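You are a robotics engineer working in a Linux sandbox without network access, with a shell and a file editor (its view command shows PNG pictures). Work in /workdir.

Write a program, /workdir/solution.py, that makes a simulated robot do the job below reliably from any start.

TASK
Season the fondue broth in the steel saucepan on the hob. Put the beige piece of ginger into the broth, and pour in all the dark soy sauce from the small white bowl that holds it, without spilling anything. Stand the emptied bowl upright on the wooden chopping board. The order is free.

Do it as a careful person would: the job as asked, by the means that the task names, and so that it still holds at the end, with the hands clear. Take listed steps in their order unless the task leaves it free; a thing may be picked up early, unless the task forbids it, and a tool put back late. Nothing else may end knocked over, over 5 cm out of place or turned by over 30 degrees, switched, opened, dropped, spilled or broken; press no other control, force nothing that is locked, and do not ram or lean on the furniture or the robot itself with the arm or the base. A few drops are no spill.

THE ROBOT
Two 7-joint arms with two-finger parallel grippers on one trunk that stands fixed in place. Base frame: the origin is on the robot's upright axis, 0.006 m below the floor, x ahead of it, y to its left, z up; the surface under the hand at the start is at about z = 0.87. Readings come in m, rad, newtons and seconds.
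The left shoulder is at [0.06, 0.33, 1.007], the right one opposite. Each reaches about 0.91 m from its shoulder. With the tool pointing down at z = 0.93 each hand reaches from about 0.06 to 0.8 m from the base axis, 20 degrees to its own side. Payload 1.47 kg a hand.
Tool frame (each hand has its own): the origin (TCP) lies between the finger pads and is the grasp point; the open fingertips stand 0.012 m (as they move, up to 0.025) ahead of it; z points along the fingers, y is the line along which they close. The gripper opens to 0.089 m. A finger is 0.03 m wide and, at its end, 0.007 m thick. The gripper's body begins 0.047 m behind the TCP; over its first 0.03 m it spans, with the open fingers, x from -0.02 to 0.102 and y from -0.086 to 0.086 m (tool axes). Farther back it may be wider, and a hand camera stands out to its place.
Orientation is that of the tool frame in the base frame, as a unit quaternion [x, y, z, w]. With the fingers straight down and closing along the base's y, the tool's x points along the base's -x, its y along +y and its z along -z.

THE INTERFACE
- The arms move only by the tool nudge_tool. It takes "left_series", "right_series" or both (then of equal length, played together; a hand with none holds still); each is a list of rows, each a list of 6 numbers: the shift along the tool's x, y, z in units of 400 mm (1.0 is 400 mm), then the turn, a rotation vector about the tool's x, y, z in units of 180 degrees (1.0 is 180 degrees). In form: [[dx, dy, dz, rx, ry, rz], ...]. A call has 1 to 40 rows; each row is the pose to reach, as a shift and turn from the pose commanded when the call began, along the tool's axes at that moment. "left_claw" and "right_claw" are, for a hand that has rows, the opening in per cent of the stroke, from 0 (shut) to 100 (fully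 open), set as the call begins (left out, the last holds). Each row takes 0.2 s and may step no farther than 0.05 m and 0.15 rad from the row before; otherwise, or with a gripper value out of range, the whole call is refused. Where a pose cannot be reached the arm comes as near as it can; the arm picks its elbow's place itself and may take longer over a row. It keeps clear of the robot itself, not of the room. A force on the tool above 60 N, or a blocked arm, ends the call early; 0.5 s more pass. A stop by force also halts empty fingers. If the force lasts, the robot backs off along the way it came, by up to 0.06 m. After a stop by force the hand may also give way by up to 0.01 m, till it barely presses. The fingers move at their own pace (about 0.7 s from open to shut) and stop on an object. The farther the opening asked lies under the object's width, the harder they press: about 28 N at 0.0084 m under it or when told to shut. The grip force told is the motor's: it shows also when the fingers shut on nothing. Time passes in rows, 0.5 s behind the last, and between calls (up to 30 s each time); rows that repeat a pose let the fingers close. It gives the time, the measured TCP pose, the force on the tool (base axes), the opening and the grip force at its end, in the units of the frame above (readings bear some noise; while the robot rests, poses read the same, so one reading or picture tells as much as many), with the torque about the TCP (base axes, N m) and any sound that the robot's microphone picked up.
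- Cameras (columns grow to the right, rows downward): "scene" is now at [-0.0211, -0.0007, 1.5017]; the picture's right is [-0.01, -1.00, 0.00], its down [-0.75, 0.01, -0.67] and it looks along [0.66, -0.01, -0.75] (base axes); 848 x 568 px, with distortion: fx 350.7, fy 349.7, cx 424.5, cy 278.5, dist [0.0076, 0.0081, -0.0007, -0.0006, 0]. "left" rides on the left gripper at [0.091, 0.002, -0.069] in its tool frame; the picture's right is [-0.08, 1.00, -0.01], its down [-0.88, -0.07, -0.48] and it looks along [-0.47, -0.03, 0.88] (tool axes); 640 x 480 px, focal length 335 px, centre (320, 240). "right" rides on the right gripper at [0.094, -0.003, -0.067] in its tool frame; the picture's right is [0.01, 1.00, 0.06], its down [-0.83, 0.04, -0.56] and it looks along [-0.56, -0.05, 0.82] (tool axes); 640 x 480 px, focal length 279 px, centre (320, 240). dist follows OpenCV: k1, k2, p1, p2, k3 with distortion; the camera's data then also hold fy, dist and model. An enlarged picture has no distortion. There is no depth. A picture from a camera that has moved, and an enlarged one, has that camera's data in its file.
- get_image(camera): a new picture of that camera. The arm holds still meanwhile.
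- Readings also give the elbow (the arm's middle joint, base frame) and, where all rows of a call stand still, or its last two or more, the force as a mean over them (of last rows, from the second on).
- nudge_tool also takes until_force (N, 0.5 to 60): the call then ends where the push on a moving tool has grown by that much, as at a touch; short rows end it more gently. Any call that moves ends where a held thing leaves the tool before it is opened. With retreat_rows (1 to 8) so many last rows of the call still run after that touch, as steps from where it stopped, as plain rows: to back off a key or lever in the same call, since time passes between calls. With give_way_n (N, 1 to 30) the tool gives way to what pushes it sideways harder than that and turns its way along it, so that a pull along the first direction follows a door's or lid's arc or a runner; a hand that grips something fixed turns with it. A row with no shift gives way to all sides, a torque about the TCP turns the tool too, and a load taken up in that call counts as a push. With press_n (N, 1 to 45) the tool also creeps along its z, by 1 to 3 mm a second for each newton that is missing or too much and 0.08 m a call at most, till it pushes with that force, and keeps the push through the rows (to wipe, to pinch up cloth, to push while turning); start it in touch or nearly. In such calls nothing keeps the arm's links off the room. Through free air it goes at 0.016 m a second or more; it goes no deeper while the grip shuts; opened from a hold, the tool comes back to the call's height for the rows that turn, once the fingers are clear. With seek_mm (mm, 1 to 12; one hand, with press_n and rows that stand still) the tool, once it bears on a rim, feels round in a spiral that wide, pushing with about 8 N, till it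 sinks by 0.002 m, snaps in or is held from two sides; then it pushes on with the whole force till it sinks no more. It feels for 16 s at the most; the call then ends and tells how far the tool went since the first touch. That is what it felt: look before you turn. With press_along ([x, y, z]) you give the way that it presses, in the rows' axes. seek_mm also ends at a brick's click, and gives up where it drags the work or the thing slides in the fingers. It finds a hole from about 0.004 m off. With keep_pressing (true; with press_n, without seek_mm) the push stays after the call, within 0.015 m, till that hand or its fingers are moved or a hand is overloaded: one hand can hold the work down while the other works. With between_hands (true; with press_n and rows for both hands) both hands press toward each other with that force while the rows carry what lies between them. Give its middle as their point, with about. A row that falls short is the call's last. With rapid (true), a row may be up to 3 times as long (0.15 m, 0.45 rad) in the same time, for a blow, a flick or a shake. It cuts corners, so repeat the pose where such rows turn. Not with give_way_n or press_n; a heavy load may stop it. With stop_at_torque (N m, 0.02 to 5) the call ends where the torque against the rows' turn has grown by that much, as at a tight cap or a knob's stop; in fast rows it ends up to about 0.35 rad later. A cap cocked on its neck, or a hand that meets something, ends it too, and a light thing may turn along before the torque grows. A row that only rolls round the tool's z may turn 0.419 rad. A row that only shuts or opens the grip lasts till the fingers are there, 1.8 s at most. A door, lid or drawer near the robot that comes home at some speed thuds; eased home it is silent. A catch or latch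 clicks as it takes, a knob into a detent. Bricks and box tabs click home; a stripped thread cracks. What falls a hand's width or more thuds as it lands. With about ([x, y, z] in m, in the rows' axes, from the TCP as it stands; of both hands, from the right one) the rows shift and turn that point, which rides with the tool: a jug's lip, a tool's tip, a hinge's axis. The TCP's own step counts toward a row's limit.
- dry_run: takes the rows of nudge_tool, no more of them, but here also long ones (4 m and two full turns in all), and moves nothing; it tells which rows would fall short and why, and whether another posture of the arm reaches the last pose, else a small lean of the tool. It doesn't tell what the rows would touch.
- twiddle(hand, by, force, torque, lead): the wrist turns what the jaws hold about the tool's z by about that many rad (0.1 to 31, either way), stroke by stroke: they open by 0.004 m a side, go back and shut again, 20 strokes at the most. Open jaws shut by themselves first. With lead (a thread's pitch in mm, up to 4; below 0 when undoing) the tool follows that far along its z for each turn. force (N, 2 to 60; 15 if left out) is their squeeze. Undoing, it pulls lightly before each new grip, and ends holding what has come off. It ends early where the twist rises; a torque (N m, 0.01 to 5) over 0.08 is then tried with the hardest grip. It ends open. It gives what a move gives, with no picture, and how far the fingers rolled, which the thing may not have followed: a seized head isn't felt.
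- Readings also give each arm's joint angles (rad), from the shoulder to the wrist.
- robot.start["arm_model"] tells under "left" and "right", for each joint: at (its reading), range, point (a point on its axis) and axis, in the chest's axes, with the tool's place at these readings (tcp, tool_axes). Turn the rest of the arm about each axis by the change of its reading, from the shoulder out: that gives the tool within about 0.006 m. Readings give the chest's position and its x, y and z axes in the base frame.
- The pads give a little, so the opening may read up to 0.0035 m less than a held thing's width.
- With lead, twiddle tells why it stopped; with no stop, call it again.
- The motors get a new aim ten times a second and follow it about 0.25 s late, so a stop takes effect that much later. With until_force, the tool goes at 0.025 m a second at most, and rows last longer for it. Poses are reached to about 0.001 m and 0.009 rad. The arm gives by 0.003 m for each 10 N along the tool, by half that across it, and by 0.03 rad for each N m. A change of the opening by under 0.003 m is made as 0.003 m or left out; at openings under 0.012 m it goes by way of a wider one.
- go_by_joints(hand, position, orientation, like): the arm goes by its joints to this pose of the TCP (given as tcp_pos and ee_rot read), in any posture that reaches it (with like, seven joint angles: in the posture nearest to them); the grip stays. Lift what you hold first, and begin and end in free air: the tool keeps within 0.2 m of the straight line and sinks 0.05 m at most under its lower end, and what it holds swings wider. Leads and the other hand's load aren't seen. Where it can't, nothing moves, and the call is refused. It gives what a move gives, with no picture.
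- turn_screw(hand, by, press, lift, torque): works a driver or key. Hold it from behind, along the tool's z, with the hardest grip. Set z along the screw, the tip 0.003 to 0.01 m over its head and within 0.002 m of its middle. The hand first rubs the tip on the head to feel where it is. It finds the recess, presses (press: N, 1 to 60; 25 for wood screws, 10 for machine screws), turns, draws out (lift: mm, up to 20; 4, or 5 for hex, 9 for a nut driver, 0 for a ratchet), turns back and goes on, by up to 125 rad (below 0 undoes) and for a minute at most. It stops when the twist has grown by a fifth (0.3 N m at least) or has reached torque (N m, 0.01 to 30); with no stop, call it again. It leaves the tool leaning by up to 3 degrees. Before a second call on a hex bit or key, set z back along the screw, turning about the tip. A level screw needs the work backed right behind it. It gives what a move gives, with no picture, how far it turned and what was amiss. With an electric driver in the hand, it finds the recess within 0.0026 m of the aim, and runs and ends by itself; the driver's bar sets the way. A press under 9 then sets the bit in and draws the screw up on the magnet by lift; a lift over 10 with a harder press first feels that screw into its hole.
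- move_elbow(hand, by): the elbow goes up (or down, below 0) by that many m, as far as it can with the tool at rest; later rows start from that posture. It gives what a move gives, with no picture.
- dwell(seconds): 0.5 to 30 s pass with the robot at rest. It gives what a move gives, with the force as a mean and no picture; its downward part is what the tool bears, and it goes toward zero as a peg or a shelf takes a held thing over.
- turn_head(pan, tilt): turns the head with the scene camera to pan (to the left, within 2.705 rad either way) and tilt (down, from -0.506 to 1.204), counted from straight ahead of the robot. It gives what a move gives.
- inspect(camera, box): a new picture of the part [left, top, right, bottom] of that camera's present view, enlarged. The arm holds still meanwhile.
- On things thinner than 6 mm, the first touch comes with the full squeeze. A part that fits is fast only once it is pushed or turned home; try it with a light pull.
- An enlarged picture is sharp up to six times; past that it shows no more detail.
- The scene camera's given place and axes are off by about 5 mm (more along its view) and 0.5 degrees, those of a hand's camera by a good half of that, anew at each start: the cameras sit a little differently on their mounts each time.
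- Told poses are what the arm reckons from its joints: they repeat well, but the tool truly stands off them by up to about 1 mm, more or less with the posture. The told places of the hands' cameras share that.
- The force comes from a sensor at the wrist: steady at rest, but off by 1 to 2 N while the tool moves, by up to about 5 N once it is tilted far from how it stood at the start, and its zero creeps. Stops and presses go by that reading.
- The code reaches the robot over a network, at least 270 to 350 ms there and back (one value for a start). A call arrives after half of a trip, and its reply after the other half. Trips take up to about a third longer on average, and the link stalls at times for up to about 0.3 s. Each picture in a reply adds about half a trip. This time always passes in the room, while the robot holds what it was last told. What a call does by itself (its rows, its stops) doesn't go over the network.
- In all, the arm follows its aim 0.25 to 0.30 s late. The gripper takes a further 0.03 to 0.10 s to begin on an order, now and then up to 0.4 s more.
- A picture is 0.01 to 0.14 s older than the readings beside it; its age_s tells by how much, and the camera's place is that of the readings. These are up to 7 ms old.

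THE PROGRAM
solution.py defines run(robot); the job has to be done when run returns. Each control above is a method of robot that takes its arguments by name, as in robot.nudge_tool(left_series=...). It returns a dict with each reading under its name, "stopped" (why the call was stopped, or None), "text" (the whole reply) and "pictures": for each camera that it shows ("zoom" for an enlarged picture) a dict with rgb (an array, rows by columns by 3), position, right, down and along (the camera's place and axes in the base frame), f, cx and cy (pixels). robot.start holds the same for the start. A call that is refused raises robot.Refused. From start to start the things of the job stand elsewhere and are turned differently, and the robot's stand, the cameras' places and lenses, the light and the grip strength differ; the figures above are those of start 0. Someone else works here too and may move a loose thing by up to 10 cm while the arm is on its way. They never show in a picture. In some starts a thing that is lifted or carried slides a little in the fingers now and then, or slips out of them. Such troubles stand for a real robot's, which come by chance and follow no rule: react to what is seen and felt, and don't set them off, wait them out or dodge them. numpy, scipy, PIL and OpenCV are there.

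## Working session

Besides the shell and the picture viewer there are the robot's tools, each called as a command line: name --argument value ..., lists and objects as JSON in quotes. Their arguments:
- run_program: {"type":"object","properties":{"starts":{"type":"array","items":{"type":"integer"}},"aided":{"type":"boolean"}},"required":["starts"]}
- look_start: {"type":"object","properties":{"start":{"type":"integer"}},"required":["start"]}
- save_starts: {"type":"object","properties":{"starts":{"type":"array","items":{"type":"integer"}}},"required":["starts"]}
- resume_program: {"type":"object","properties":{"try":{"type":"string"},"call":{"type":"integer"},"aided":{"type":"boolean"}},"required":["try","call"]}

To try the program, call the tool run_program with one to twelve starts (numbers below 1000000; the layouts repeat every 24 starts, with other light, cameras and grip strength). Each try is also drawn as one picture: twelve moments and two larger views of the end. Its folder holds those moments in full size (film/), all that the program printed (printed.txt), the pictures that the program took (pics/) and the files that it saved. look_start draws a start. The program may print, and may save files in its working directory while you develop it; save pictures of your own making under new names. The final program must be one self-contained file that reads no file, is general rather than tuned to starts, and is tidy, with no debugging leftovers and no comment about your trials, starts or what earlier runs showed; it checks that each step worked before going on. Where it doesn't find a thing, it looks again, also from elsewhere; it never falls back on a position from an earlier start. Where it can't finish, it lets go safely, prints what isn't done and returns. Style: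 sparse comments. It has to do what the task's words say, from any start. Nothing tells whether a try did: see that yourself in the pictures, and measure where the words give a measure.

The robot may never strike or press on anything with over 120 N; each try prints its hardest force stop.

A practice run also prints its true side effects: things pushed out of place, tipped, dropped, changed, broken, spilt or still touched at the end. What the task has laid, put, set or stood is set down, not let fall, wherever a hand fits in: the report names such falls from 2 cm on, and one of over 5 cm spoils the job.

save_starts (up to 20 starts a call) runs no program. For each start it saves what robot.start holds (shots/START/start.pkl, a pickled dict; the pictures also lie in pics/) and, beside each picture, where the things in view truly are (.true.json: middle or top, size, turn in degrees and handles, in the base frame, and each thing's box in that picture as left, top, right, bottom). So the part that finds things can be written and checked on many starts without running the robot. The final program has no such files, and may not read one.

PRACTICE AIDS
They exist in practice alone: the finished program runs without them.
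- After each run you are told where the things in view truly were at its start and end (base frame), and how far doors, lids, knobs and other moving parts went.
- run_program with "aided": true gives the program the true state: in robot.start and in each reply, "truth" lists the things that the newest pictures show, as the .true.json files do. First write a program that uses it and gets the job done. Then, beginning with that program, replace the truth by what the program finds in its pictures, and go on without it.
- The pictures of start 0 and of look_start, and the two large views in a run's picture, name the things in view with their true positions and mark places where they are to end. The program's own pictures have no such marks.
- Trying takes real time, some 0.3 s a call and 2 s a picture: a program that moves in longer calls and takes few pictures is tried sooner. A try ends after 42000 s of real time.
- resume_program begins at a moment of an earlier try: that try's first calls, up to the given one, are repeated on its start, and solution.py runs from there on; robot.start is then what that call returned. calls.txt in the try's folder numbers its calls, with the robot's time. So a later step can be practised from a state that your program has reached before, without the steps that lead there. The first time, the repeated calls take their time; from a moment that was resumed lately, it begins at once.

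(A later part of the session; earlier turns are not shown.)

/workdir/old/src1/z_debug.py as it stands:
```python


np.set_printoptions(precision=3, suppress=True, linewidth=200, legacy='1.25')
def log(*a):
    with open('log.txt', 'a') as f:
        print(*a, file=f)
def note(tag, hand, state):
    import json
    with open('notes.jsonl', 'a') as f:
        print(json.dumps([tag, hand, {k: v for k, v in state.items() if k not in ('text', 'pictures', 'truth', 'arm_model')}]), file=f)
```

```bash
cd /workdir; cat build.sh; wc -l src/*; cat src/a_geom.py src/c_plan.py
```

```text
#!/bin/sh
cd /workdir && cat src/a_geom.py src/b1_view.py src/b2_find.py src/c_plan.py src/d_job.py src/z_debug.py > solution.py && python -m py_compile solution.py && wc -l solution.py
  165 src/a_geom.py
  161 src/b1_view.py
  223 src/b2_find.py
  228 src/c_plan.py
  428 src/d_job.py
   24 src/z_debug.py
 1229 total
"""Put the ginger into the broth, pour the soy sauce in, stand the bowl on the board.

A pose is (x, y, z, heading, lean, roll): the fingers lean from straight down toward
the heading, and at roll 0 the hand camera is on top.
"""
from itertools import cycle, product
from types import SimpleNamespace as Thing

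import cv2
import numpy as np
from scipy import ndimage, optimize
from scipy.spatial import cKDTree
from scipy.spatial.transform import Rotation

SIDE = {"left": 1, "right": -1}
STROKE = 0.089
BOWL_RADIUS = 0.033
PAN_LIP = 0.0055
OUT_OF_REACH = 20
UP = np.array([0.0, 0.0, 1.0])
BETWEEN_ARMS = np.array([0.45, 0.0])
POUR, STAND, GINGER = "pour in the soy sauce", "stand the bowl on the board", "put the ginger into the broth"


class Trouble(Exception):
    """A step did not work."""


# ---------------------------------------------------------------- poses and arm model

def make_pose(point, heading, lean, roll=0.0):
    return np.array([*point, heading, lean, roll], float)


def shifted(pose, shift):
    return pose + np.r_[shift, 0, 0, 0]


def axes_of(pose):
    angles = np.asarray(pose)[..., 3:] * [1, -1, 1] + [0, np.pi, np.pi]
    return Rotation.from_euler("ZYZ", angles.reshape(-1, 3)).as_matrix().reshape(*angles.shape, 3)


def level(angle):
    return np.stack([np.cos(angle), np.sin(angle), np.zeros_like(angle)], -1)


def circle(count):
    return level(np.arange(count) * 2 * np.pi / count)


def apart(points, centre):
    """Distance seen from above."""
    return np.linalg.norm(np.asarray(points)[..., :2] - centre[:2], axis=-1)


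def resample(path, step, turn):
    """Poses along a path of waypoints, at most step (m) and turn (rad) apart, easing in and out."""
    path = np.asarray(path)
    legs = np.diff(path, axis=0)
    effort = np.maximum(np.linalg.norm(legs[:, :3], axis=1) / step, np.abs(legs[:, 3:]).sum(1) / turn)
    knots = np.r_[0, np.cumsum(effort + 1e-6)]
    pace = np.convolve(np.ones(int(knots[-1]) + 1), np.ones(4))
    marks = np.cumsum(pace) / pace.sum() * knots[-1]
    return np.stack([np.interp(marks, knots, column) for column in path.T], 1)


def fingertip(width):
    """How far the fingertips stand ahead of the TCP."""
    return np.interp(width, [0.035, 0.05, 0.067, STROKE], [0.025, 0.0235, 0.02, 0.012])


def hand_spheres(width):
    """The hand as spheres (x, y, z, radius) in the tool frame."""
    tip = fingertip(width)
    knuckle = np.array([0, width / 2 + 0.011, tip - 0.047, 0.014])
    crank = np.array([0, 0.046 + 0.35 * width, -0.035 - 0.37 * width, 0.012])
    half = [(x, width / 2 + 0.006, tip - z, 0.008) for x in (-0.009, 0.009) for z in (0.007, 0.02, 0.033)]
    half += [knuckle, (knuckle + crank) / 2, crank, (0, 0.058, -0.075, 0.012)]
    half += [(0, 0.027, -0.068, 0.028), (0, 0.022, -0.1, 0.032), (0, 0.016, -0.13, 0.036)]
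    middle = [(0, 0, -0.068, 0.028), (0, 0, -0.17, 0.048), (0, 0, -0.22, 0.045), (0, 0, -0.27, 0.05),
              (0.094, 0, -0.08, 0.024), (0.06, 0, -0.108, 0.014), (-0.043, 0, -0.1, 0.024)]
    return np.vstack([half, np.multiply(half, [1, -1, 1, 1]), middle])


def placed(spheres, poses):
    """Centres of tool-frame spheres at the poses."""
    return np.asarray(poses)[..., None, :3] + spheres[:, :3] @ np.swapaxes(axes_of(poses), -1, -2)


class Arm:
    """Kinematics of one arm, for many postures at once."""

    def __init__(self, start, hand):
        model = start["arm_model"][hand]
        chest, axes = np.array(start["chest position"]), np.array(start["chest axes"])
        self.at = np.array(model["at"])
        self.low, self.high = np.array(model["range"]).T
        self.points = chest + np.array(model["point"]) @ axes
        self.axes = np.array(model["axis"]) @ axes
        self.tcp = chest + np.array(model["tcp"]) @ axes
        self.tool = Rotation.from_quat(start[hand + "_ee_rot"]).as_matrix()
        self.shoulder = self.points[0]
        self.span = sum(np.linalg.norm(self.points[3] - self.points[i]) for i in (0, 5))

    def heading_to(self, point):
        return np.arctan2(point[..., 1] - self.shoulder[1], point[..., 0] - self.shoulder[0])

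    def forward(self, joints):
        turn, shift = np.tile(np.eye(3), (len(joints), 1, 1)), 0
        points, axes = [], []
        for point, axis, angle in zip(self.points, self.axes, (joints - self.at).T):
            points.append(turn @ point + shift)
            axes.append(turn @ axis)
            turn = turn @ Rotation.from_rotvec(angle[:, None] * axis).as_matrix()
            shift = points[-1] - turn @ point
        return np.stack(points, 1), np.stack(axes, 1), turn @ self.tcp + shift, turn @ self.tool

    def steer(self, joints, poses, pulls):
        """Steps toward the poses by the least joint motion, pulling the elbow up; also gives the reserve of reach."""
        wanted = axes_of(poses)
        for pull in pulls:
            points, axes, tcp, tool = self.forward(joints)
            twist = Rotation.from_matrix(wanted @ tool.transpose(0, 2, 1)).as_rotvec()
            error = np.c_[poses[:, :3] - tcp, 0.3 * twist]
            jacobian = np.concatenate([np.cross(axes, tcp[:, None] - points), 0.3 * axes], 2)
            rise = pull * np.cross(axes, points[:, 3:4] - points)[..., 2] * (np.arange(7) < 3)
            rest = error - np.einsum("nj,njk->nk", rise, jacobian)
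            gram = jacobian.transpose(0, 2, 1) @ jacobian + 2e-4 * np.eye(6)
            step = rise + (jacobian @ np.linalg.solve(gram, rest[..., None]))[..., 0]
            step /= np.maximum(1, np.abs(step).max(1, keepdims=True) / 0.3)
            joints = np.clip(joints + step, self.low + 0.1, self.high - [0.1, 0.1, 0.1, 0.22, 0.1, 0.1, 0.1])
        reserve = self.span - np.linalg.norm(points[:, 5] - self.shoulder, axis=1)
        miss = np.linalg.norm(error, axis=1)
        return joints, np.where(miss > 0.004, -miss, reserve)

    def solve(self, poses):
        """Elbow-up joint angles."""
        heading = self.heading_to(poses[:, :3] - 0.25 * axes_of(poses)[:, :, 2])
        sense = self.axes[0, 2]
        joints = np.tile([0, 0.2, 0, 2.2, 0, 0, 0], (len(poses), 1))
        joints[:, 0] = sense * heading
        joints[:, 5] = 0.7 - poses[:, 4]
        joints[:, 6] = sense * (poses[:, 5] + heading - poses[:, 3])
        return self.steer(joints, poses, [0.5] * 15 + [0] * 5)[0]

    def follow(self, paths, start=None):
        """Joint angles and reserve of reach (m; below 0 is out of reach) at all poses of the paths."""
        joints = self.solve(paths[:, 0]) if start is None else np.tile(start, (len(paths), 1))
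        postures, reserves = [], []
        for poses in paths.transpose(1, 0, 2):
            joints, reserve = self.steer(joints, poses, [0] * 5)
            postures.append(joints)
            reserves.append(reserve)
        return np.stack(postures, 1).reshape(-1, 7), np.stack(reserves, 1).ravel()

    def links(self, joints):
        """Centres and radii of spheres that cover the arm."""
        points, axes = self.forward(joints)[:2]
        elbow, wrist, bulge = points[:, 3], points[:, 5], -0.065 * axes[:, 5]
        forearm = elbow - wrist
        centres = [wrist, wrist + bulge, wrist + bulge + 0.18 * forearm, wrist + bulge / 2 + 0.35 * forearm,
                   wrist + 0.5 * forearm, wrist + 0.65 * forearm, wrist + 0.8 * forearm, elbow,
                   0.65 * elbow + 0.35 * self.shoulder]
        return np.stack(centres, 1), np.array([0.05, 0.05, 0.045, 0.06, 0.06, 0.065, 0.075, 0.085, 0.075])


# ---------------------------------------------------------------- planning

def shortfall(value, wanted):
    """0 where a margin is as wanted, 1 where it is gone, more beyond."""
    return np.maximum(1 - value / wanted, 0) ** 2


def cheapest(options):
    return min(options, key=lambda option: option.cost)


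def pan_distance(points, pan):
    """Distance to the pan's wall and to the broth in it."""
    out = apart(points, pan.centre) - pan.radius
    wall = np.hypot(np.maximum(np.abs(out) - 0.004, 0), np.maximum(points[..., 2] - pan.centre[2], 0))
    return np.where(out < 0, np.minimum(wall, points[..., 2] - pan.broth + 0.02), wall)


def bowl_spheres(bowl, lean):
    """The bowl as spheres in the frame of a tool that holds it across the rim."""
    centres = np.vstack([circle(12) * (bowl.radius - 0.005) - 0.003 * UP,
                         circle(12) * 0.6 * bowl.radius - (bowl.height - 0.01) * UP, -0.008 * UP])
    return np.c_[centres @ axes_of(make_pose(UP, 0, lean)), [0.008] * 24 + [0.018]]


def pouring_path(bowl, pan, lean, slant, heading, inset, tilt):
    """Poses that tip the bowl over a lip, slant off straight ahead, kept above one spot in the pan."""
    tilts = np.linspace(0, tilt, 15)
    upright = axes_of(make_pose(UP, 0, lean))
    gravity = (np.sin(tilts)[:, None] * level(slant) - np.cos(tilts)[:, None] * UP) @ upright
    path = np.zeros((len(tilts), 6))
    path[:, 3] = heading
    path[:, 4] = np.arccos(gravity[:, 2])
    path[:, 5] = np.arctan2(gravity[:, 1], -gravity[:, 0])
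    lip = bowl.radius * level(slant) @ upright
    path[:, :3] = pan.centre - inset * level(heading) - axes_of(path) @ lip
    # Whatever is not well inside the rim has to stay above it, and so above the pan's handle.
    spheres = np.vstack([hand_spheres(2 * bowl.radius), bowl_spheres(bowl, lean)])
    centres = placed(spheres, path)
    inside = pan.radius - 0.02 - apart(centres, pan.centre) - spheres[:, 3]
    floor = pan.centre[2] + 0.02 - np.clip(inside, 0, 0.02)
    rise = np.maximum((floor + spheres[:, 3] - centres[..., 2]).max(1), 0.008)
    rise[0] = max(rise[0], bowl.height + 0.03)
    path[:, 2] += rise
    return path


def descent(pose, height):
    return [shifted(pose, rise * UP) for rise in np.linspace(height, 0, 4)]


def finger_depth(width, lean):
    """How far the fingertips reach below the TCP."""
    return fingertip(width) * np.cos(lean) + 0.015 * np.sin(lean)


def best_grasp(grasps):
    """Weighs each grasp with what it costs onward, at the pan; if that is too much, the thing is passed on."""
    passing = min(grasp.onward for grasp in grasps) + 2.5
    best = min(grasps, key=lambda grasp: 2 * grasp.cost + min(grasp.onward, passing))
    best.direct = best.onward < passing
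    log('grasp', best.hand.name, best.path[-1], best.cost, best.onward, best.direct)
    if max(best.cost, passing) > OUT_OF_REACH:
        raise Trouble("the work is out of reach")
    return best


class Planner:
    """Keeps a map of the room, and chooses poses within reach that keep clear of it."""

    def __init__(self, board, pan, tops):
        self.board, self.pan = board, pan
        neighbours = cKDTree(tops * [1, 1, 0.4])
        self.chart(tops[neighbours.query(neighbours.data, [9])[0][:, 0] < 0.02])

    def chart(self, tops):
        raised = tops[:, 2] > support(self.board, tops, 0.02) + 0.009
        self.tops = tops[raised & (tops[:, 0] > 0.25) & (apart(tops, self.pan.centre) > self.pan.radius + 0.025)]
        # Hollow things count as solid, so that no finger goes into them.
        sheet = Sheet(self.board.centre, 0.4, 0.005)
        heights = np.nan_to_num(sheet.heights(self.tops, 1, least=1))
        solid = ndimage.grey_closing(heights, footprint=sheet.radii(0.035) <= 0.035)
        tops = np.vstack([self.tops, sheet.at(solid)[solid > np.maximum(heights, self.board.centre[2] + 0.025)]])
        columns = np.vstack([tops - drop * UP for drop in np.arange(0, 0.3, 0.015)])
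        self.obstacles = cKDTree(columns[columns[:, 2] > self.board.counter])
        self.footprints = cKDTree(tops[:, :2])

    def redraw(self, relief):
        """Takes over what a close look shows, keeping the tall and glassy things that it can miss."""
        covered = cKDTree(relief.xy[relief.known]).query(self.tops[:, :2], distance_upper_bound=0.003)[0] < 1
        tall = self.tops[:, 2] > self.board.centre[2] + 0.027
        self.chart(np.vstack([self.tops[tall | ~covered], relief.tops]))

    def erase(self, points, reach):
        self.chart(self.tops[cKDTree(np.atleast_2d(points)[:, :2]).query(self.tops[:, :2])[0] > reach])

    def room(self, points):
        """Distance to the nearest thing, seen from above."""
        return np.minimum(self.footprints.query(points[..., :2])[0], 1)

    def gap(self, centres, radii):
        things = np.minimum(self.obstacles.query(centres, distance_upper_bound=0.14)[0], 0.14)
        board = np.hypot(np.minimum(board_margin(self.board, centres), 0),
                         np.maximum(centres[..., 2] - self.board.centre[2] + 0.006, 0))
        return (np.min([things, board, pan_distance(centres, self.pan)], axis=0) - radii).min(-1)

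    def best(self, hand, options, spheres, margin, lasting=0, start=None):
        """The least risky of the options (extra cost, path); a risk of 1 means a touch."""
        extras, paths = (np.array(part) for part in zip(*options))
        poses = paths.reshape(-1, 6)
        joints, reserve = hand.arm.follow(paths, start)
        risks = [0.8 * np.tanh((np.abs(joints[:, [2, 4]] / 1.7) ** 3).sum(1)),
                 0.5 * shortfall(reserve, 0.04) + np.where(reserve < 0.006, OUT_OF_REACH + 1 - 100 * reserve, 0),
                 2 * shortfall(self.gap(*hand.arm.links(joints)), 0.04),
                 shortfall(self.gap(placed(spheres, poses), spheres[:, 3]), margin)]
        for pose in hand.mishaps:
            risks.append(1.5 * (np.abs(poses - pose) < [0.02, 0.02, 0.02, 0.3, 0.3, 0.3]).all(1))
        risks = np.reshape(risks, (-1, *paths.shape[:2]))
        costs = extras + (risks.max(2) + lasting * risks.mean(2)).sum(0)
        log('', risks=risks[:, costs.argmin()].max(1))
        return Thing(hand=hand, cost=costs.min(), path=paths[costs.argmin()])

    def route(self, hand, goal):
        """Waypoints up, across and down, no higher than needed; a load goes round other things."""
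        ends = np.array([hand.pose, goal])
        lowest = max(ends[:, 2].min(), min(ends[:, 2].max(), self.pan.centre[2] + 0.06))
        aside = np.cross(UP, goal[:3] - hand.pose[:3])
        lifts, bows = [0, 0.02, 0.04, 0.07, 0.1, 0.14, 0.19, 0.25, 0.32], [0, -0.3, 0.3] if hand.load else [0]
        options = []
        for lift, pull, bow, turn in product(lifts, (0, 0.6), bows, (None, 0, -0.4, 0.4)):
            rises = np.maximum(lowest + lift - ends[:, 2:3], 0)
            up, over = ends + np.c_[rises * (UP - pull * level(hand.arm.heading_to(ends))), np.zeros((2, 3))]
            across = np.linspace(up, over, 14)
            across[:, :3] += bow * np.outer(np.sin(np.linspace(0, np.pi, 14)), aside)
            if turn is not None:
                across[:, 3] = hand.arm.heading_to(across) + turn
            exposed = 3 * apart(up, over) * np.mean(self.room(across) < 0.035) if hand.load else 0
            extra = 2 * lift + 0.1 * pull + 0.3 * abs(bow) + 0.03 * (turn is not None) + exposed
            options.append((extra, np.vstack([np.linspace(hand.pose, across[0], 5), across[1:-1],
                                              np.linspace(across[-1], goal, 5)])))
        way = self.best(hand, options, hand.spheres(), 0.025, lasting=0.7, start=hand.joints)
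        log('  route', way.cost, way.path[4], way.path[11], way.path[-5], RISKS[0])
        return way.path

    def lookouts(self, hand, place):
        """Three poses, a little apart, from which the camera sees a place past the hand and its load."""
        ahead = hand.arm.heading_to(place)
        leans = [hand.load.lean] if hand.load and hand.load.full else [hand.pitch, 0.85]
        options = []
        for lean, turn, rise, short in product(leans, (-0.8, -0.4, 0, 0.4, 0.8), (0, 0.03, 0.07), (0, 0.04)):
            along, across = level(ahead + turn + np.array([0, np.pi / 2]))
            back = 0.18 * lean - 0.04 if hand.load else 0
            eye = [*place[:2], self.board.centre[2] + 0.225 + rise] - (back + short) * along
            pose = hand.camera_at(eye, ahead + turn, lean)
            extra = 0.5 * (lean - leans[0]) + 0.3 * turn ** 2 + 4 * (rise + short)
            options.append((extra, [shifted(pose, step) for step in (0.025 * across, -0.025 * across, -0.045 * along)]))
        return self.best(hand, options, hand.spheres(STROKE), 0.025)

    def pour(self, hand, bowl, lean, tilt=1.8):
        ahead = hand.arm.heading_to(self.pan.centre)
        options = []
        for slant, turn, inset in product((-0.63, -0.45, 0.45, 0.63), np.linspace(-0.52, 0.52, 5), (0, 0.015, 0.03)):
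            extra = 0.5 * abs(slant) + 0.2 * turn ** 2 + 300 * inset ** 2
            options.append((extra, pouring_path(bowl, self.pan, lean, slant, ahead + turn, inset, tilt)))
        return self.best(hand, options, hand_spheres(2 * bowl.radius), 0.015)

    def dip(self, hand, width):
        """A way down into the pan that ends with the fingertips just over the broth."""
        pan = self.pan
        ahead = hand.arm.heading_to(pan.centre)
        options = []
        for lean, turn, inset in product(np.linspace(0.18, 0.93, 6), np.linspace(-0.9, 0.9, 5), np.linspace(0, 0.036, 4)):
            point = pan.centre - inset * level(ahead + turn)
            point[2] = pan.broth + 0.009 + finger_depth(width, lean)
            extra = 0.2 * lean ** 2 + 0.1 * turn ** 2 + inset
            options.append((extra, descent(make_pose(point, ahead + turn, lean), pan.centre[2] + 0.065 - point[2])))
        return self.best(hand, options, hand_spheres(width + 0.015), 0.02)

    def reach_down(self, hand, point, lean, *openings):
        ahead = hand.arm.heading_to(point)
        options = [(0.15 * turn ** 2, descent(make_pose(point, ahead + turn, lean), 0.06))
                   for turn in np.linspace(-1.05, 1.05, 17)]
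        return self.best(hand, options, np.vstack([hand_spheres(opening) for opening in openings]), 0.012)

    def bowl_grasp(self, hands, bowl, to_pour):
        grasps = []
        for hand, lean in product(hands, (0.65, 0.8, 0.95, 1.05)):
            grasp = self.reach_down(hand, bowl.centre, lean, STROKE, 2 * bowl.radius)
            grasp.onward = (lean - 0.95) ** 2 + (self.pour(hand, bowl, lean).cost if to_pour else 0)
            grasps.append(grasp)
        return best_grasp(grasps)

    def ginger_grasp(self, hands, ginger):
        grasps = []
        for hand in hands:
            onward = self.dip(hand, ginger.width).cost
            for turn in np.radians(np.arange(-110, 111, 10)):
                heading = hand.arm.heading_to(ginger.centre) + turn
                across = level(heading + np.pi / 2)
                extent = ginger.shape @ across
                width, middle = np.ptp(extent), ginger.centre + across * (extent.max() + extent.min()) / 2
                opening = min(width + 0.022, STROKE)
                options = []
                for lean in (0, 0.2, 0.4, 0.6):
                    middle[2] = ginger.foot + 0.005 + finger_depth(width, lean)
                    pose = make_pose(middle - 0.012 * np.sin(lean) * level(heading), heading, lean)
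                    options.append((50 * (width - ginger.width) + lean ** 2 + 0.03 * turn ** 2, descent(pose, 0.05)))
                grasp = self.best(hand, options, hand_spheres(opening), 0.008)
                grasp.width, grasp.opening, grasp.onward = width, opening, onward
                grasps.append(grasp)
        return best_grasp(grasps)

    def free_spot(self, hand, near, spared):
        """A way down with the hand's load to a clear spot of the board that leaves room round the spared things."""
        load = hand.load
        spots = Sheet(self.board.centre, 0.25, 0.01).at(self.board.centre[2] + load.height).reshape(-1, 3)
        costs = (2 * shortfall(self.room(spots) - BOWL_RADIUS, 0.03) + 3 * apart(spots, near)
                 + 2 * shortfall(board_margin(self.board, spots) - 0.03, 0.04)
                 + sum(shortfall(apart(spots, thing.centre) - 0.06, 0.07) for thing in spared))
        ways = []
        for _ in range(12):
            spot = spots[costs.argmin()]
            ways.append(self.reach_down(hand, spot, load.lean, load.opening))
            ways[-1].cost += costs.min()
            costs[apart(spots, spot) < 0.025] = np.inf
        return cheapest(ways)
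```

```bash
cd /workdir; cat src/d_job.py src/z_debug.py
```

```text
# ---------------------------------------------------------------- the robot

class Hand:
    """One arm with its gripper and camera."""

    def __init__(self, robot, name):
        self.robot, self.name, self.state = robot, name, robot.start
        self.arm = Arm(robot.start, name)
        picture = robot.start["pictures"][name]
        self.camera = (picture["position"] - self.tcp) @ self.tool
        self.pitch = np.arccos(picture["along"] @ self.tool[:, 2])
        self.rest = make_pose([0.34, 0.42 * SIDE[name], 1.28], 0.3 * SIDE[name], 0.42)
        self.pose = self.load = self.mount_error = self.wood = None
        self.mishaps, self.stuck = [], False

    @property
    def tcp(self):
        return np.array(self.state[self.name + "_tcp_pos"])

    @property
    def tool(self):
        return Rotation.from_quat(self.state[self.name + "_ee_rot"]).as_matrix()

    @property
    def width(self):
        return self.state[self.name + "_grip_width"]

    @property
    def joints(self):
        return np.array(self.state[self.name + "_joint angles"])

    @property
    def weight(self):
        return -self.state[self.name + "_force"][2]

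    @property
    def twisted(self):
        """Whether the arm has turned over and may swing back with what it holds."""
        return np.abs(self.joints[[0, 2, 4]]).max() > 1.8 and (not self.load or self.stuck and not self.load.full)

    @property
    def holding(self):
        return self.load is not None and self.width > self.load.least_width

    def spheres(self, opening=None):
        if self.load:
            return np.vstack([hand_spheres(self.width), self.load.spheres])
        return hand_spheres(opening or self.width)

    def camera_at(self, eye, heading, lean):
        pose = make_pose(eye, heading, lean)
        return shifted(pose, -axes_of(pose) @ self.camera)

    def unfold(self):
        """Brings the camera on top, in the posture that the planner reckons with."""
        for y in (0.25, 0.34, 0.42):
            pose = make_pose([0.36, y * SIDE[self.name], 1.3], 0, 0.42)
            try:
                self.state = self.robot.go_by_joints(
                    hand=self.name, position=pose[:3].tolist(), like=self.arm.solve(pose[None])[0].tolist(),
                    orientation=Rotation.from_matrix(axes_of(pose)).as_quat().tolist())
            except self.robot.Refused:
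                continue
            if not self.state["stopped"]:
                self.pose = pose
                return
        raise Trouble(f"the {self.name} arm can't take its working posture")

    def rows(self, poses):
        turns = Rotation.from_matrix(self.tool.T @ axes_of(poses)).as_rotvec()
        return {self.name + "_series": np.c_[(poses[:, :3] - self.tcp) @ self.tool / 0.4, turns / np.pi].tolist()}

    def play(self, path, speed=0.2, spin=0.65, opening=None, **options):
        """Follows waypoints; returns why the move ended early, or None."""
        poses = resample([self.pose, *path], 0.2 * speed, 0.2 * spin)
        if opening is not None:
            options[self.name + "_claw"] = float(np.clip(100 * opening / STROKE, 0, 100))
        for part in np.array_split(poses, (len(poses) + 39) // 40):
            self.state = self.robot.nudge_tool(**self.rows(part), **options)
            misses = (np.linalg.norm(poses[:, :3] - self.tcp, axis=1)
                      + 0.1 * Rotation.from_matrix(self.tool.T @ axes_of(poses)).magnitude())
            reached = np.linalg.norm(part[-1, :3] - self.tcp) < 0.008 and misses.min() < 0.012
            log('  move', self.name, part[-1], len(part), 'err', 1000 * (self.tcp - part[-1, :3]), 'w', self.width, self.state[self.name + '_force'], self.state['stopped'], reached, self.state['time'], 'q', np.round(self.joints, 1), [l for l in self.state['text'].split('\n') if 'reach' in l or 'sound' in l or 'heard' in l] or '')
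            if self.state["stopped"] or not reached:
                self.pose = np.r_[self.tcp, poses[misses.argmin(), 3:]]
                return self.state["stopped"] or "the arm fell short"
            self.pose = part[-1]
        return None

    def move(self, path, **options):
        stopped = self.play(path, **options)
        self.stuck = bool(stopped)
        if self.load and not self.holding:
            raise Trouble(f"the {self.load.name} slipped out")
        if stopped:
            self.mishaps.append(self.pose)
            raise Trouble(stopped)

    def grip(self, opening):
        self.play([self.pose], opening=opening)

    def rise(self):
        self.play([shifted(self.pose, 0.06 * UP)], speed=0.08)

    def let_go(self):
        self.grip(self.load.opening)
        self.load = None
        self.rise()

    def shot(self):
        note('shot', self.name, self.state)
        return self.robot.get_image(camera=self.name)["pictures"][self.name], self.tcp, self.tool

    def view(self, masked=True):
        return View(*self.shot(), self.spheres() if masked else np.zeros((0, 4)), self.mount_error)

    def scan(self, lane):
        """Views from high above, along a zigzag; the first ones look back toward the robot."""
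        shots = []
        for x, y in zip(np.linspace(0.32, 0.67, 8), cycle([lane, lane - 0.045])):
            lean = np.interp(x, [0.42, 0.5], [0.05, 0.58])
            self.move([self.camera_at([x, y * SIDE[self.name], 1.4], 0, lean)], opening=STROKE)
            shots.append((*self.shot(), self.spheres()))
        self.move([self.rest])
        if self.mount_error is None:
            self.mount_error = mount_error([View(*shot, np.zeros(3)) for shot in shots], self.width)
        return [View(*shot, self.mount_error) for shot in shots]


class Job:
    def __init__(self, robot):
        self.robot = robot
        self.hands = [Hand(robot, name) for name in SIDE]
        self.lanes = cycle([0.25, 0.36, 0.18])
        self.plan = None
        self.leads = {"bowl": [], "ginger": []}
        self.left_at = {}
        self.tipped = self.dipped = False
        self.done = set()

    # Looking

    def retire(self, hands):
        for hand in hands:
            if hand.pose is None:
                hand.unfold()
            elif hand.twisted:
                hand.play(self.route(hand, hand.rest))
                hand.unfold()
            if not np.allclose(hand.pose, hand.rest):
                hand.move(self.route(hand, hand.rest))

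    def route(self, hand, goal):
        return self.plan.route(hand, goal) if self.plan else [goal]

    def travel(self, hand, goal, opening=None):
        for _ in range(2):
            self.retire(other for other in self.hands if other is not hand or hand.twisted)
            hand.move(self.route(hand, goal), speed=0.1 if hand.load else 0.2, opening=opening)
            if not hand.twisted:
                break

    def survey(self):
        self.retire(self.hands)
        lane = next(self.lanes)
        scans = [hand.scan(lane) for hand in self.hands]
        cloud = stereo_cloud([pair for views in scans for pair in zip(views, views[1:])], 0.75, 1.17, 0.005)
        relief = Relief(sum(scans, []), cloud, [0.6, 0], 0.7, 0.005)
        board = find_board(relief)
        pan = board and find_pan(relief, board.counter)
        if not pan:
            raise Trouble("the saucepan isn't seen" if board else "the board isn't seen")
        self.plan = Planner(board, pan, relief.tops)
        bowls, gingers = [], []
        for hand, views in zip(self.hands, scans):
            relief = Relief(views, cloud, board.centre, 0.45, 0.0025)
            bowls += self.sauce_bowls(relief)
            gingers += self.gingers(hand, relief)
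        self.leads = {"bowl": distinct(bowls), "ginger": distinct(gingers)}
        log('survey', board, pan, [h.mount_error for h in self.hands], self.leads['bowl'], [(g.centre, g.rank) for g in gingers])

    def lead(self, name):
        """The likeliest place of a thing that hasn't been tried yet."""
        if not self.leads[name]:
            self.survey()
        if not self.leads[name]:
            raise Trouble(f"the {name} isn't seen")
        return self.leads[name].pop(0)

    def look(self, hand, place):
        views = []
        for pose in self.plan.lookouts(hand, place).path:
            self.travel(hand, pose, None if hand.load else STROKE)
            views.append(hand.view())
        top = self.plan.board.centre[2]
        cloud = stereo_cloud([(views[i], views[i - 1]) for i in range(3)], top - 0.04, top + 0.09, 0.0015)
        relief = Relief(views, cloud, place, 0.15, 0.0015)
        self.plan.redraw(relief)
        keep('relief', relief, self.plan)
        return relief

    def sauce_bowls(self, relief):
        """Bowls with sauce in them, or near where the hand left the sauce bowl."""
        log('bowls', find_bowls(relief, self.plan.board))
        return [bowl for bowl in find_bowls(relief, self.plan.board)
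                if bowl.sauce > 0.2 and not self.tipped
                or "bowl" in self.left_at and apart(bowl.centre, self.left_at["bowl"]) < 0.13]

    def gingers(self, hand, relief):
        board = self.plan.board
        bare = relief.known & (board_margin(board, relief.xy) > 0.01) & (np.abs(relief.z - board.centre[2]) < 0.005)
        if hand.wood is None and bare.sum() * relief.cell ** 2 > 0.003:
            hand.wood = np.median(tint(relief.rgb[bare]), axis=0)
        return [] if hand.wood is None else find_gingers(relief, board, hand.wood)

    def confirm(self, name, place, found):
        """The thing as a close look shows it, if it is at the place."""
        if found and apart(found[0].centre, place) < 0.03:
            self.leads[name] = found[:1]
            return found[0]
        self.leads[name][:0] = found[:1]
        raise Trouble(f"the {name} isn't where it was expected")

    def see_bowl(self, hand, place):
        bowl = self.confirm("bowl", place, self.sauce_bowls(self.look(hand, place)))
        if bowl.sauce > 0.1:
            self.tipped = False
            self.done.discard(POUR)
        if self.tipped and board_margin(self.plan.board, bowl.centre) > 0.025:
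            self.done.add(STAND)
        return bowl

    def hover_over_pan(self, hand, choose):
        """Goes above the pan and checks its place there; returns the path chosen for it."""
        for _ in range(4):
            old = self.plan.pan
            self.travel(hand, choose().path[0])
            pan = measure_pan([hand.view()], [*old.centre, old.radius], [0.11, 0.11, 0.003, 0])
            if not pan:
                self.leads = {name: [] for name in self.leads}
                break
            self.plan.pan = pan
            way = choose()
            log('way', way.cost, way.path[0], way.path[-1])
            if way.cost > OUT_OF_REACH:
                break
            if apart(pan.centre, old.centre) < 0.015:
                self.travel(hand, way.path[0])
                return way.path
        raise Trouble("the saucepan isn't where it was expected")

    # Handling

    def approach(self, grasp, opening):
        self.travel(grasp.hand, grasp.path[0], opening)
        grasp.tare = grasp.hand.weight
        return grasp.hand

    def pick_up(self, grasp, load, squeeze):
        hand = grasp.hand
        hand.grip(squeeze)
        hand.load, load.lean, load.origin = load, grasp.path[-1, 4], grasp.path
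        self.mark(hand)
        if not hand.holding or hand.width > load.most_width:
            hand.mishaps.append(hand.pose)
            hand.let_go()
            raise Trouble(f"the fingers missed the {load.name}")
        hand.move(grasp.path[:1], speed=0.06)
        log('weight', hand.weight - grasp.tare)
        if hand.weight - grasp.tare > 2:
            hand.mishaps.append(grasp.path[-1])
            raise Trouble(f"something else came up with the {load.name}")

    def mark(self, hand):
        """Notes where the load is, to look there first once it has left the hand."""
        self.left_at[hand.load.name] = hand.tcp
        for lead in self.leads[hand.load.name][:1]:
            lead.centre = np.r_[hand.tcp[:2], lead.centre[2]]

    def lower_load(self, hand, path):
        """Lowers the load till it touches; returns how far above the path's end that was."""
        self.travel(hand, path[0])
        hand.play([shifted(path[-1], -0.012 * UP)], speed=0.02, until_force=4)
        self.mark(hand)
        return hand.tcp[2] - path[-1, 2]

    def set_down(self, hand, near, spared=()):
        for _ in range(4):
            spot = self.plan.free_spot(hand, near, spared).path[-1, :3]
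            self.look(hand, spot)
            way = self.plan.free_spot(hand, near, spared)
            log('spot', spot, way.path[-1], way.cost)
            if apart(way.path[-1], spot) > 0.04:
                continue
            if -0.01 < self.lower_load(hand, way.path) < 0.016 or not hand.holding:
                hand.let_go()
                return
            hand.mishaps.append(hand.pose)
            hand.rise()
        raise Trouble(f"there is no free spot for the {hand.load.name}")

    def pour(self, hand, bowl):
        lean = hand.load.lean
        for tilt in (1.8, 2.05):
            path = self.hover_over_pan(hand, lambda: self.plan.pour(hand, bowl, lean, tilt))
            if "fall short" in self.robot.dry_run(**hand.rows(path))["text"]:
                hand.mishaps.append(path[-1])
                raise Trouble("the pour is out of reach")
            self.tipped = True
            try:
                hand.move(path[:5], spin=0.5)
                hand.move(path[5:12], spin=0.25)
                hand.move(path[12:], spin=0.4)
                self.robot.dwell(seconds=2.5)
            finally:
                hand.play(path[np.abs(path - hand.pose).sum(1).argmin()::-1])
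            if not hand.holding:
                raise Trouble("the bowl slipped out")
            if sauce_in_hand(hand.view(masked=False), bowl, lean) < 0.04:
                if hand.load.full:
                    self.done.add(POUR)
                hand.load.full = False
                return

    def handle_bowl(self):
        lead = self.lead("bowl")
        self.plan.erase(lead.centre, lead.radius + 0.014)
        bowl = self.see_bowl(self.plan.bowl_grasp(self.hands, lead, not self.tipped).hand, lead.centre)
        if STAND in self.done:
            return
        self.plan.erase(bowl.centre, bowl.radius + 0.008)
        grasp = self.plan.bowl_grasp(self.hands, bowl, not self.tipped)
        hand = self.approach(grasp, STROKE)
        check_bowl(hand.view(), bowl)
        hand.move(grasp.path[-1:], speed=0.03, until_force=5)
        check_bowl(hand.view(), bowl)
        squeeze = 2 * bowl.radius - 0.011
        self.pick_up(grasp, Thing(name="bowl", spheres=bowl_spheres(bowl, grasp.path[-1, 4]), height=bowl.height,
                                  opening=STROKE, least_width=squeeze + 0.001, most_width=2 * bowl.radius + 0.003,
                                  full=not self.tipped), squeeze)
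        if grasp.direct and not self.tipped:
            self.pour(hand, bowl)
        self.set_down(hand, bowl.centre if grasp.direct else BETWEEN_ARMS, self.leads["ginger"][:1])
        self.see_bowl(hand, self.left_at["bowl"])

    def check_broth(self, hand):
        """Looks into the pan from two places for the floating ginger."""
        views = []
        for step in (0, 0.02):
            pose = self.plan.dip(hand, 0.04).path[0]
            self.travel(hand, shifted(pose, step * (UP - level(pose[3]))), STROKE)
            views.append(hand.view())
        log('floating', floating_area(views, self.plan.pan))
        if floating_area(views, self.plan.pan) > 2e-4:
            self.done.add(GINGER)

    def handle_ginger(self):
        if "ginger" in self.left_at and apart(self.left_at["ginger"], self.plan.pan.centre) < self.plan.pan.radius + 0.02:
            self.check_broth(cheapest(self.plan.dip(hand, 0.04) for hand in self.hands).hand)
            if GINGER in self.done or self.dipped:
                return
        lead = self.lead("ginger")
        self.plan.erase(lead.centre + lead.shape, 0.01)
        hand = self.plan.ginger_grasp(self.hands, lead).hand
        relief = self.look(hand, lead.centre)
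        log('gingers', [(g.centre, g.rank, g.width, g.foot) for g in self.gingers(hand, relief)])
        ginger = self.confirm("ginger", lead.centre, self.gingers(hand, relief))
        self.plan.erase(ginger.centre + ginger.shape, 0.006)
        grasp = self.plan.ginger_grasp(self.hands, ginger)
        hand = self.approach(grasp, grasp.opening)
        ginger.rechecked = True
        like = likeness(relief, hand.view(), ginger.centre)
        log('like', like)
        if like < 0.35 and not (lead.rechecked and apart(lead.centre, ginger.centre) < 0.004):
            raise Trouble("the ginger may have moved")
        hand.move(grasp.path[-1:], speed=0.03, until_force=5)
        self.pick_up(grasp, Thing(name="ginger", spheres=np.array([[-0.012, 0, 0.016, 0.016], [0.012, 0, 0.016, 0.016]]),
                                  height=grasp.path[-1, 2] - ginger.foot, opening=grasp.opening, least_width=0.012,
                                  most_width=grasp.opening - 0.008, full=False), 0)
        if not grasp.direct:
            self.set_down(hand, BETWEEN_ARMS)
            return
        path = self.hover_over_pan(hand, lambda: self.plan.dip(hand, hand.width))
        hand.move(path[-1:], speed=0.03, until_force=6)
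        hand.grip(hand.width + 0.015)
        hand.load, self.left_at["ginger"], self.dipped = None, hand.tcp, True
        hand.move(path[:1], speed=0.08)
        self.check_broth(hand)

    # The whole job

    def recover(self):
        """Frees the hands after a step went wrong."""
        for hand in self.hands:
            if hand.holding:
                hand.rise()
                self.lower_load(hand, hand.load.origin)
            if hand.load:
                self.left_at[hand.load.name] = hand.tcp
                hand.let_go()
            elif self.plan and hand.tcp[2] < self.plan.pan.centre[2]:
                hand.rise()

    def attempt(self, step):
        try:
            self.recover()
            step()
            return True
        except (Trouble, self.robot.Refused) as trouble:
            print(f"A step failed: {trouble}")
            log('TROUBLE', trouble)
            return False

    def run(self):
        for goal, step in ((STAND, self.handle_bowl), (GINGER, self.handle_ginger)):
            for _ in range(9):
                if goal not in self.done:
                    self.attempt(step)
        if not any(self.attempt(lambda: self.retire(self.hands)) for _ in range(3)):
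            print("Not done: clear the hands")
        for goal in (POUR, STAND, GINGER):
            print("Done:" if goal in self.done else "Not done:", goal)


def run(robot):
    Job(robot).run()


np.set_printoptions(precision=3, suppress=True, linewidth=200, legacy='1.25')
RISKS = [0]
def log(*a, risks=None):
    if risks is not None:
        RISKS[0] = risks
        return
    with open('log.txt', 'a') as f:
        print(*a, file=f)
def note(tag, hand, state):
    import json
    with open('notes.jsonl', 'a') as f:
        print(json.dumps([tag, hand, {k: v for k, v in state.items() if k not in ('text', 'pictures', 'truth', 'arm_model')}]), file=f)
KEPT = []
def keep(tag, relief, plan):
    KEPT.append(tag)
    top = plan.board.centre[2]
    h = cv2.applyColorMap(np.clip((relief.z - top + 0.025) / 0.115 * 255, 0, 255).astype('u1'), cv2.COLORMAP_TURBO) * relief.known[..., None]
    m = relief.rgb[..., ::-1].copy()
    c = np.round((plan.tops[:, :2] - relief.corner) / relief.cell).astype(int)
    c = c[((c >= 0) & (c < relief.size)).all(1)]
    m[c[:, 0], c[:, 1]] = (0, 0, 255)
    cv2.imwrite(f'{tag}{len(KEPT)}.png', np.hstack([a[::-1, ::-1] for a in (relief.rgb[..., ::-1], h.astype('u1'), m)]))
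```

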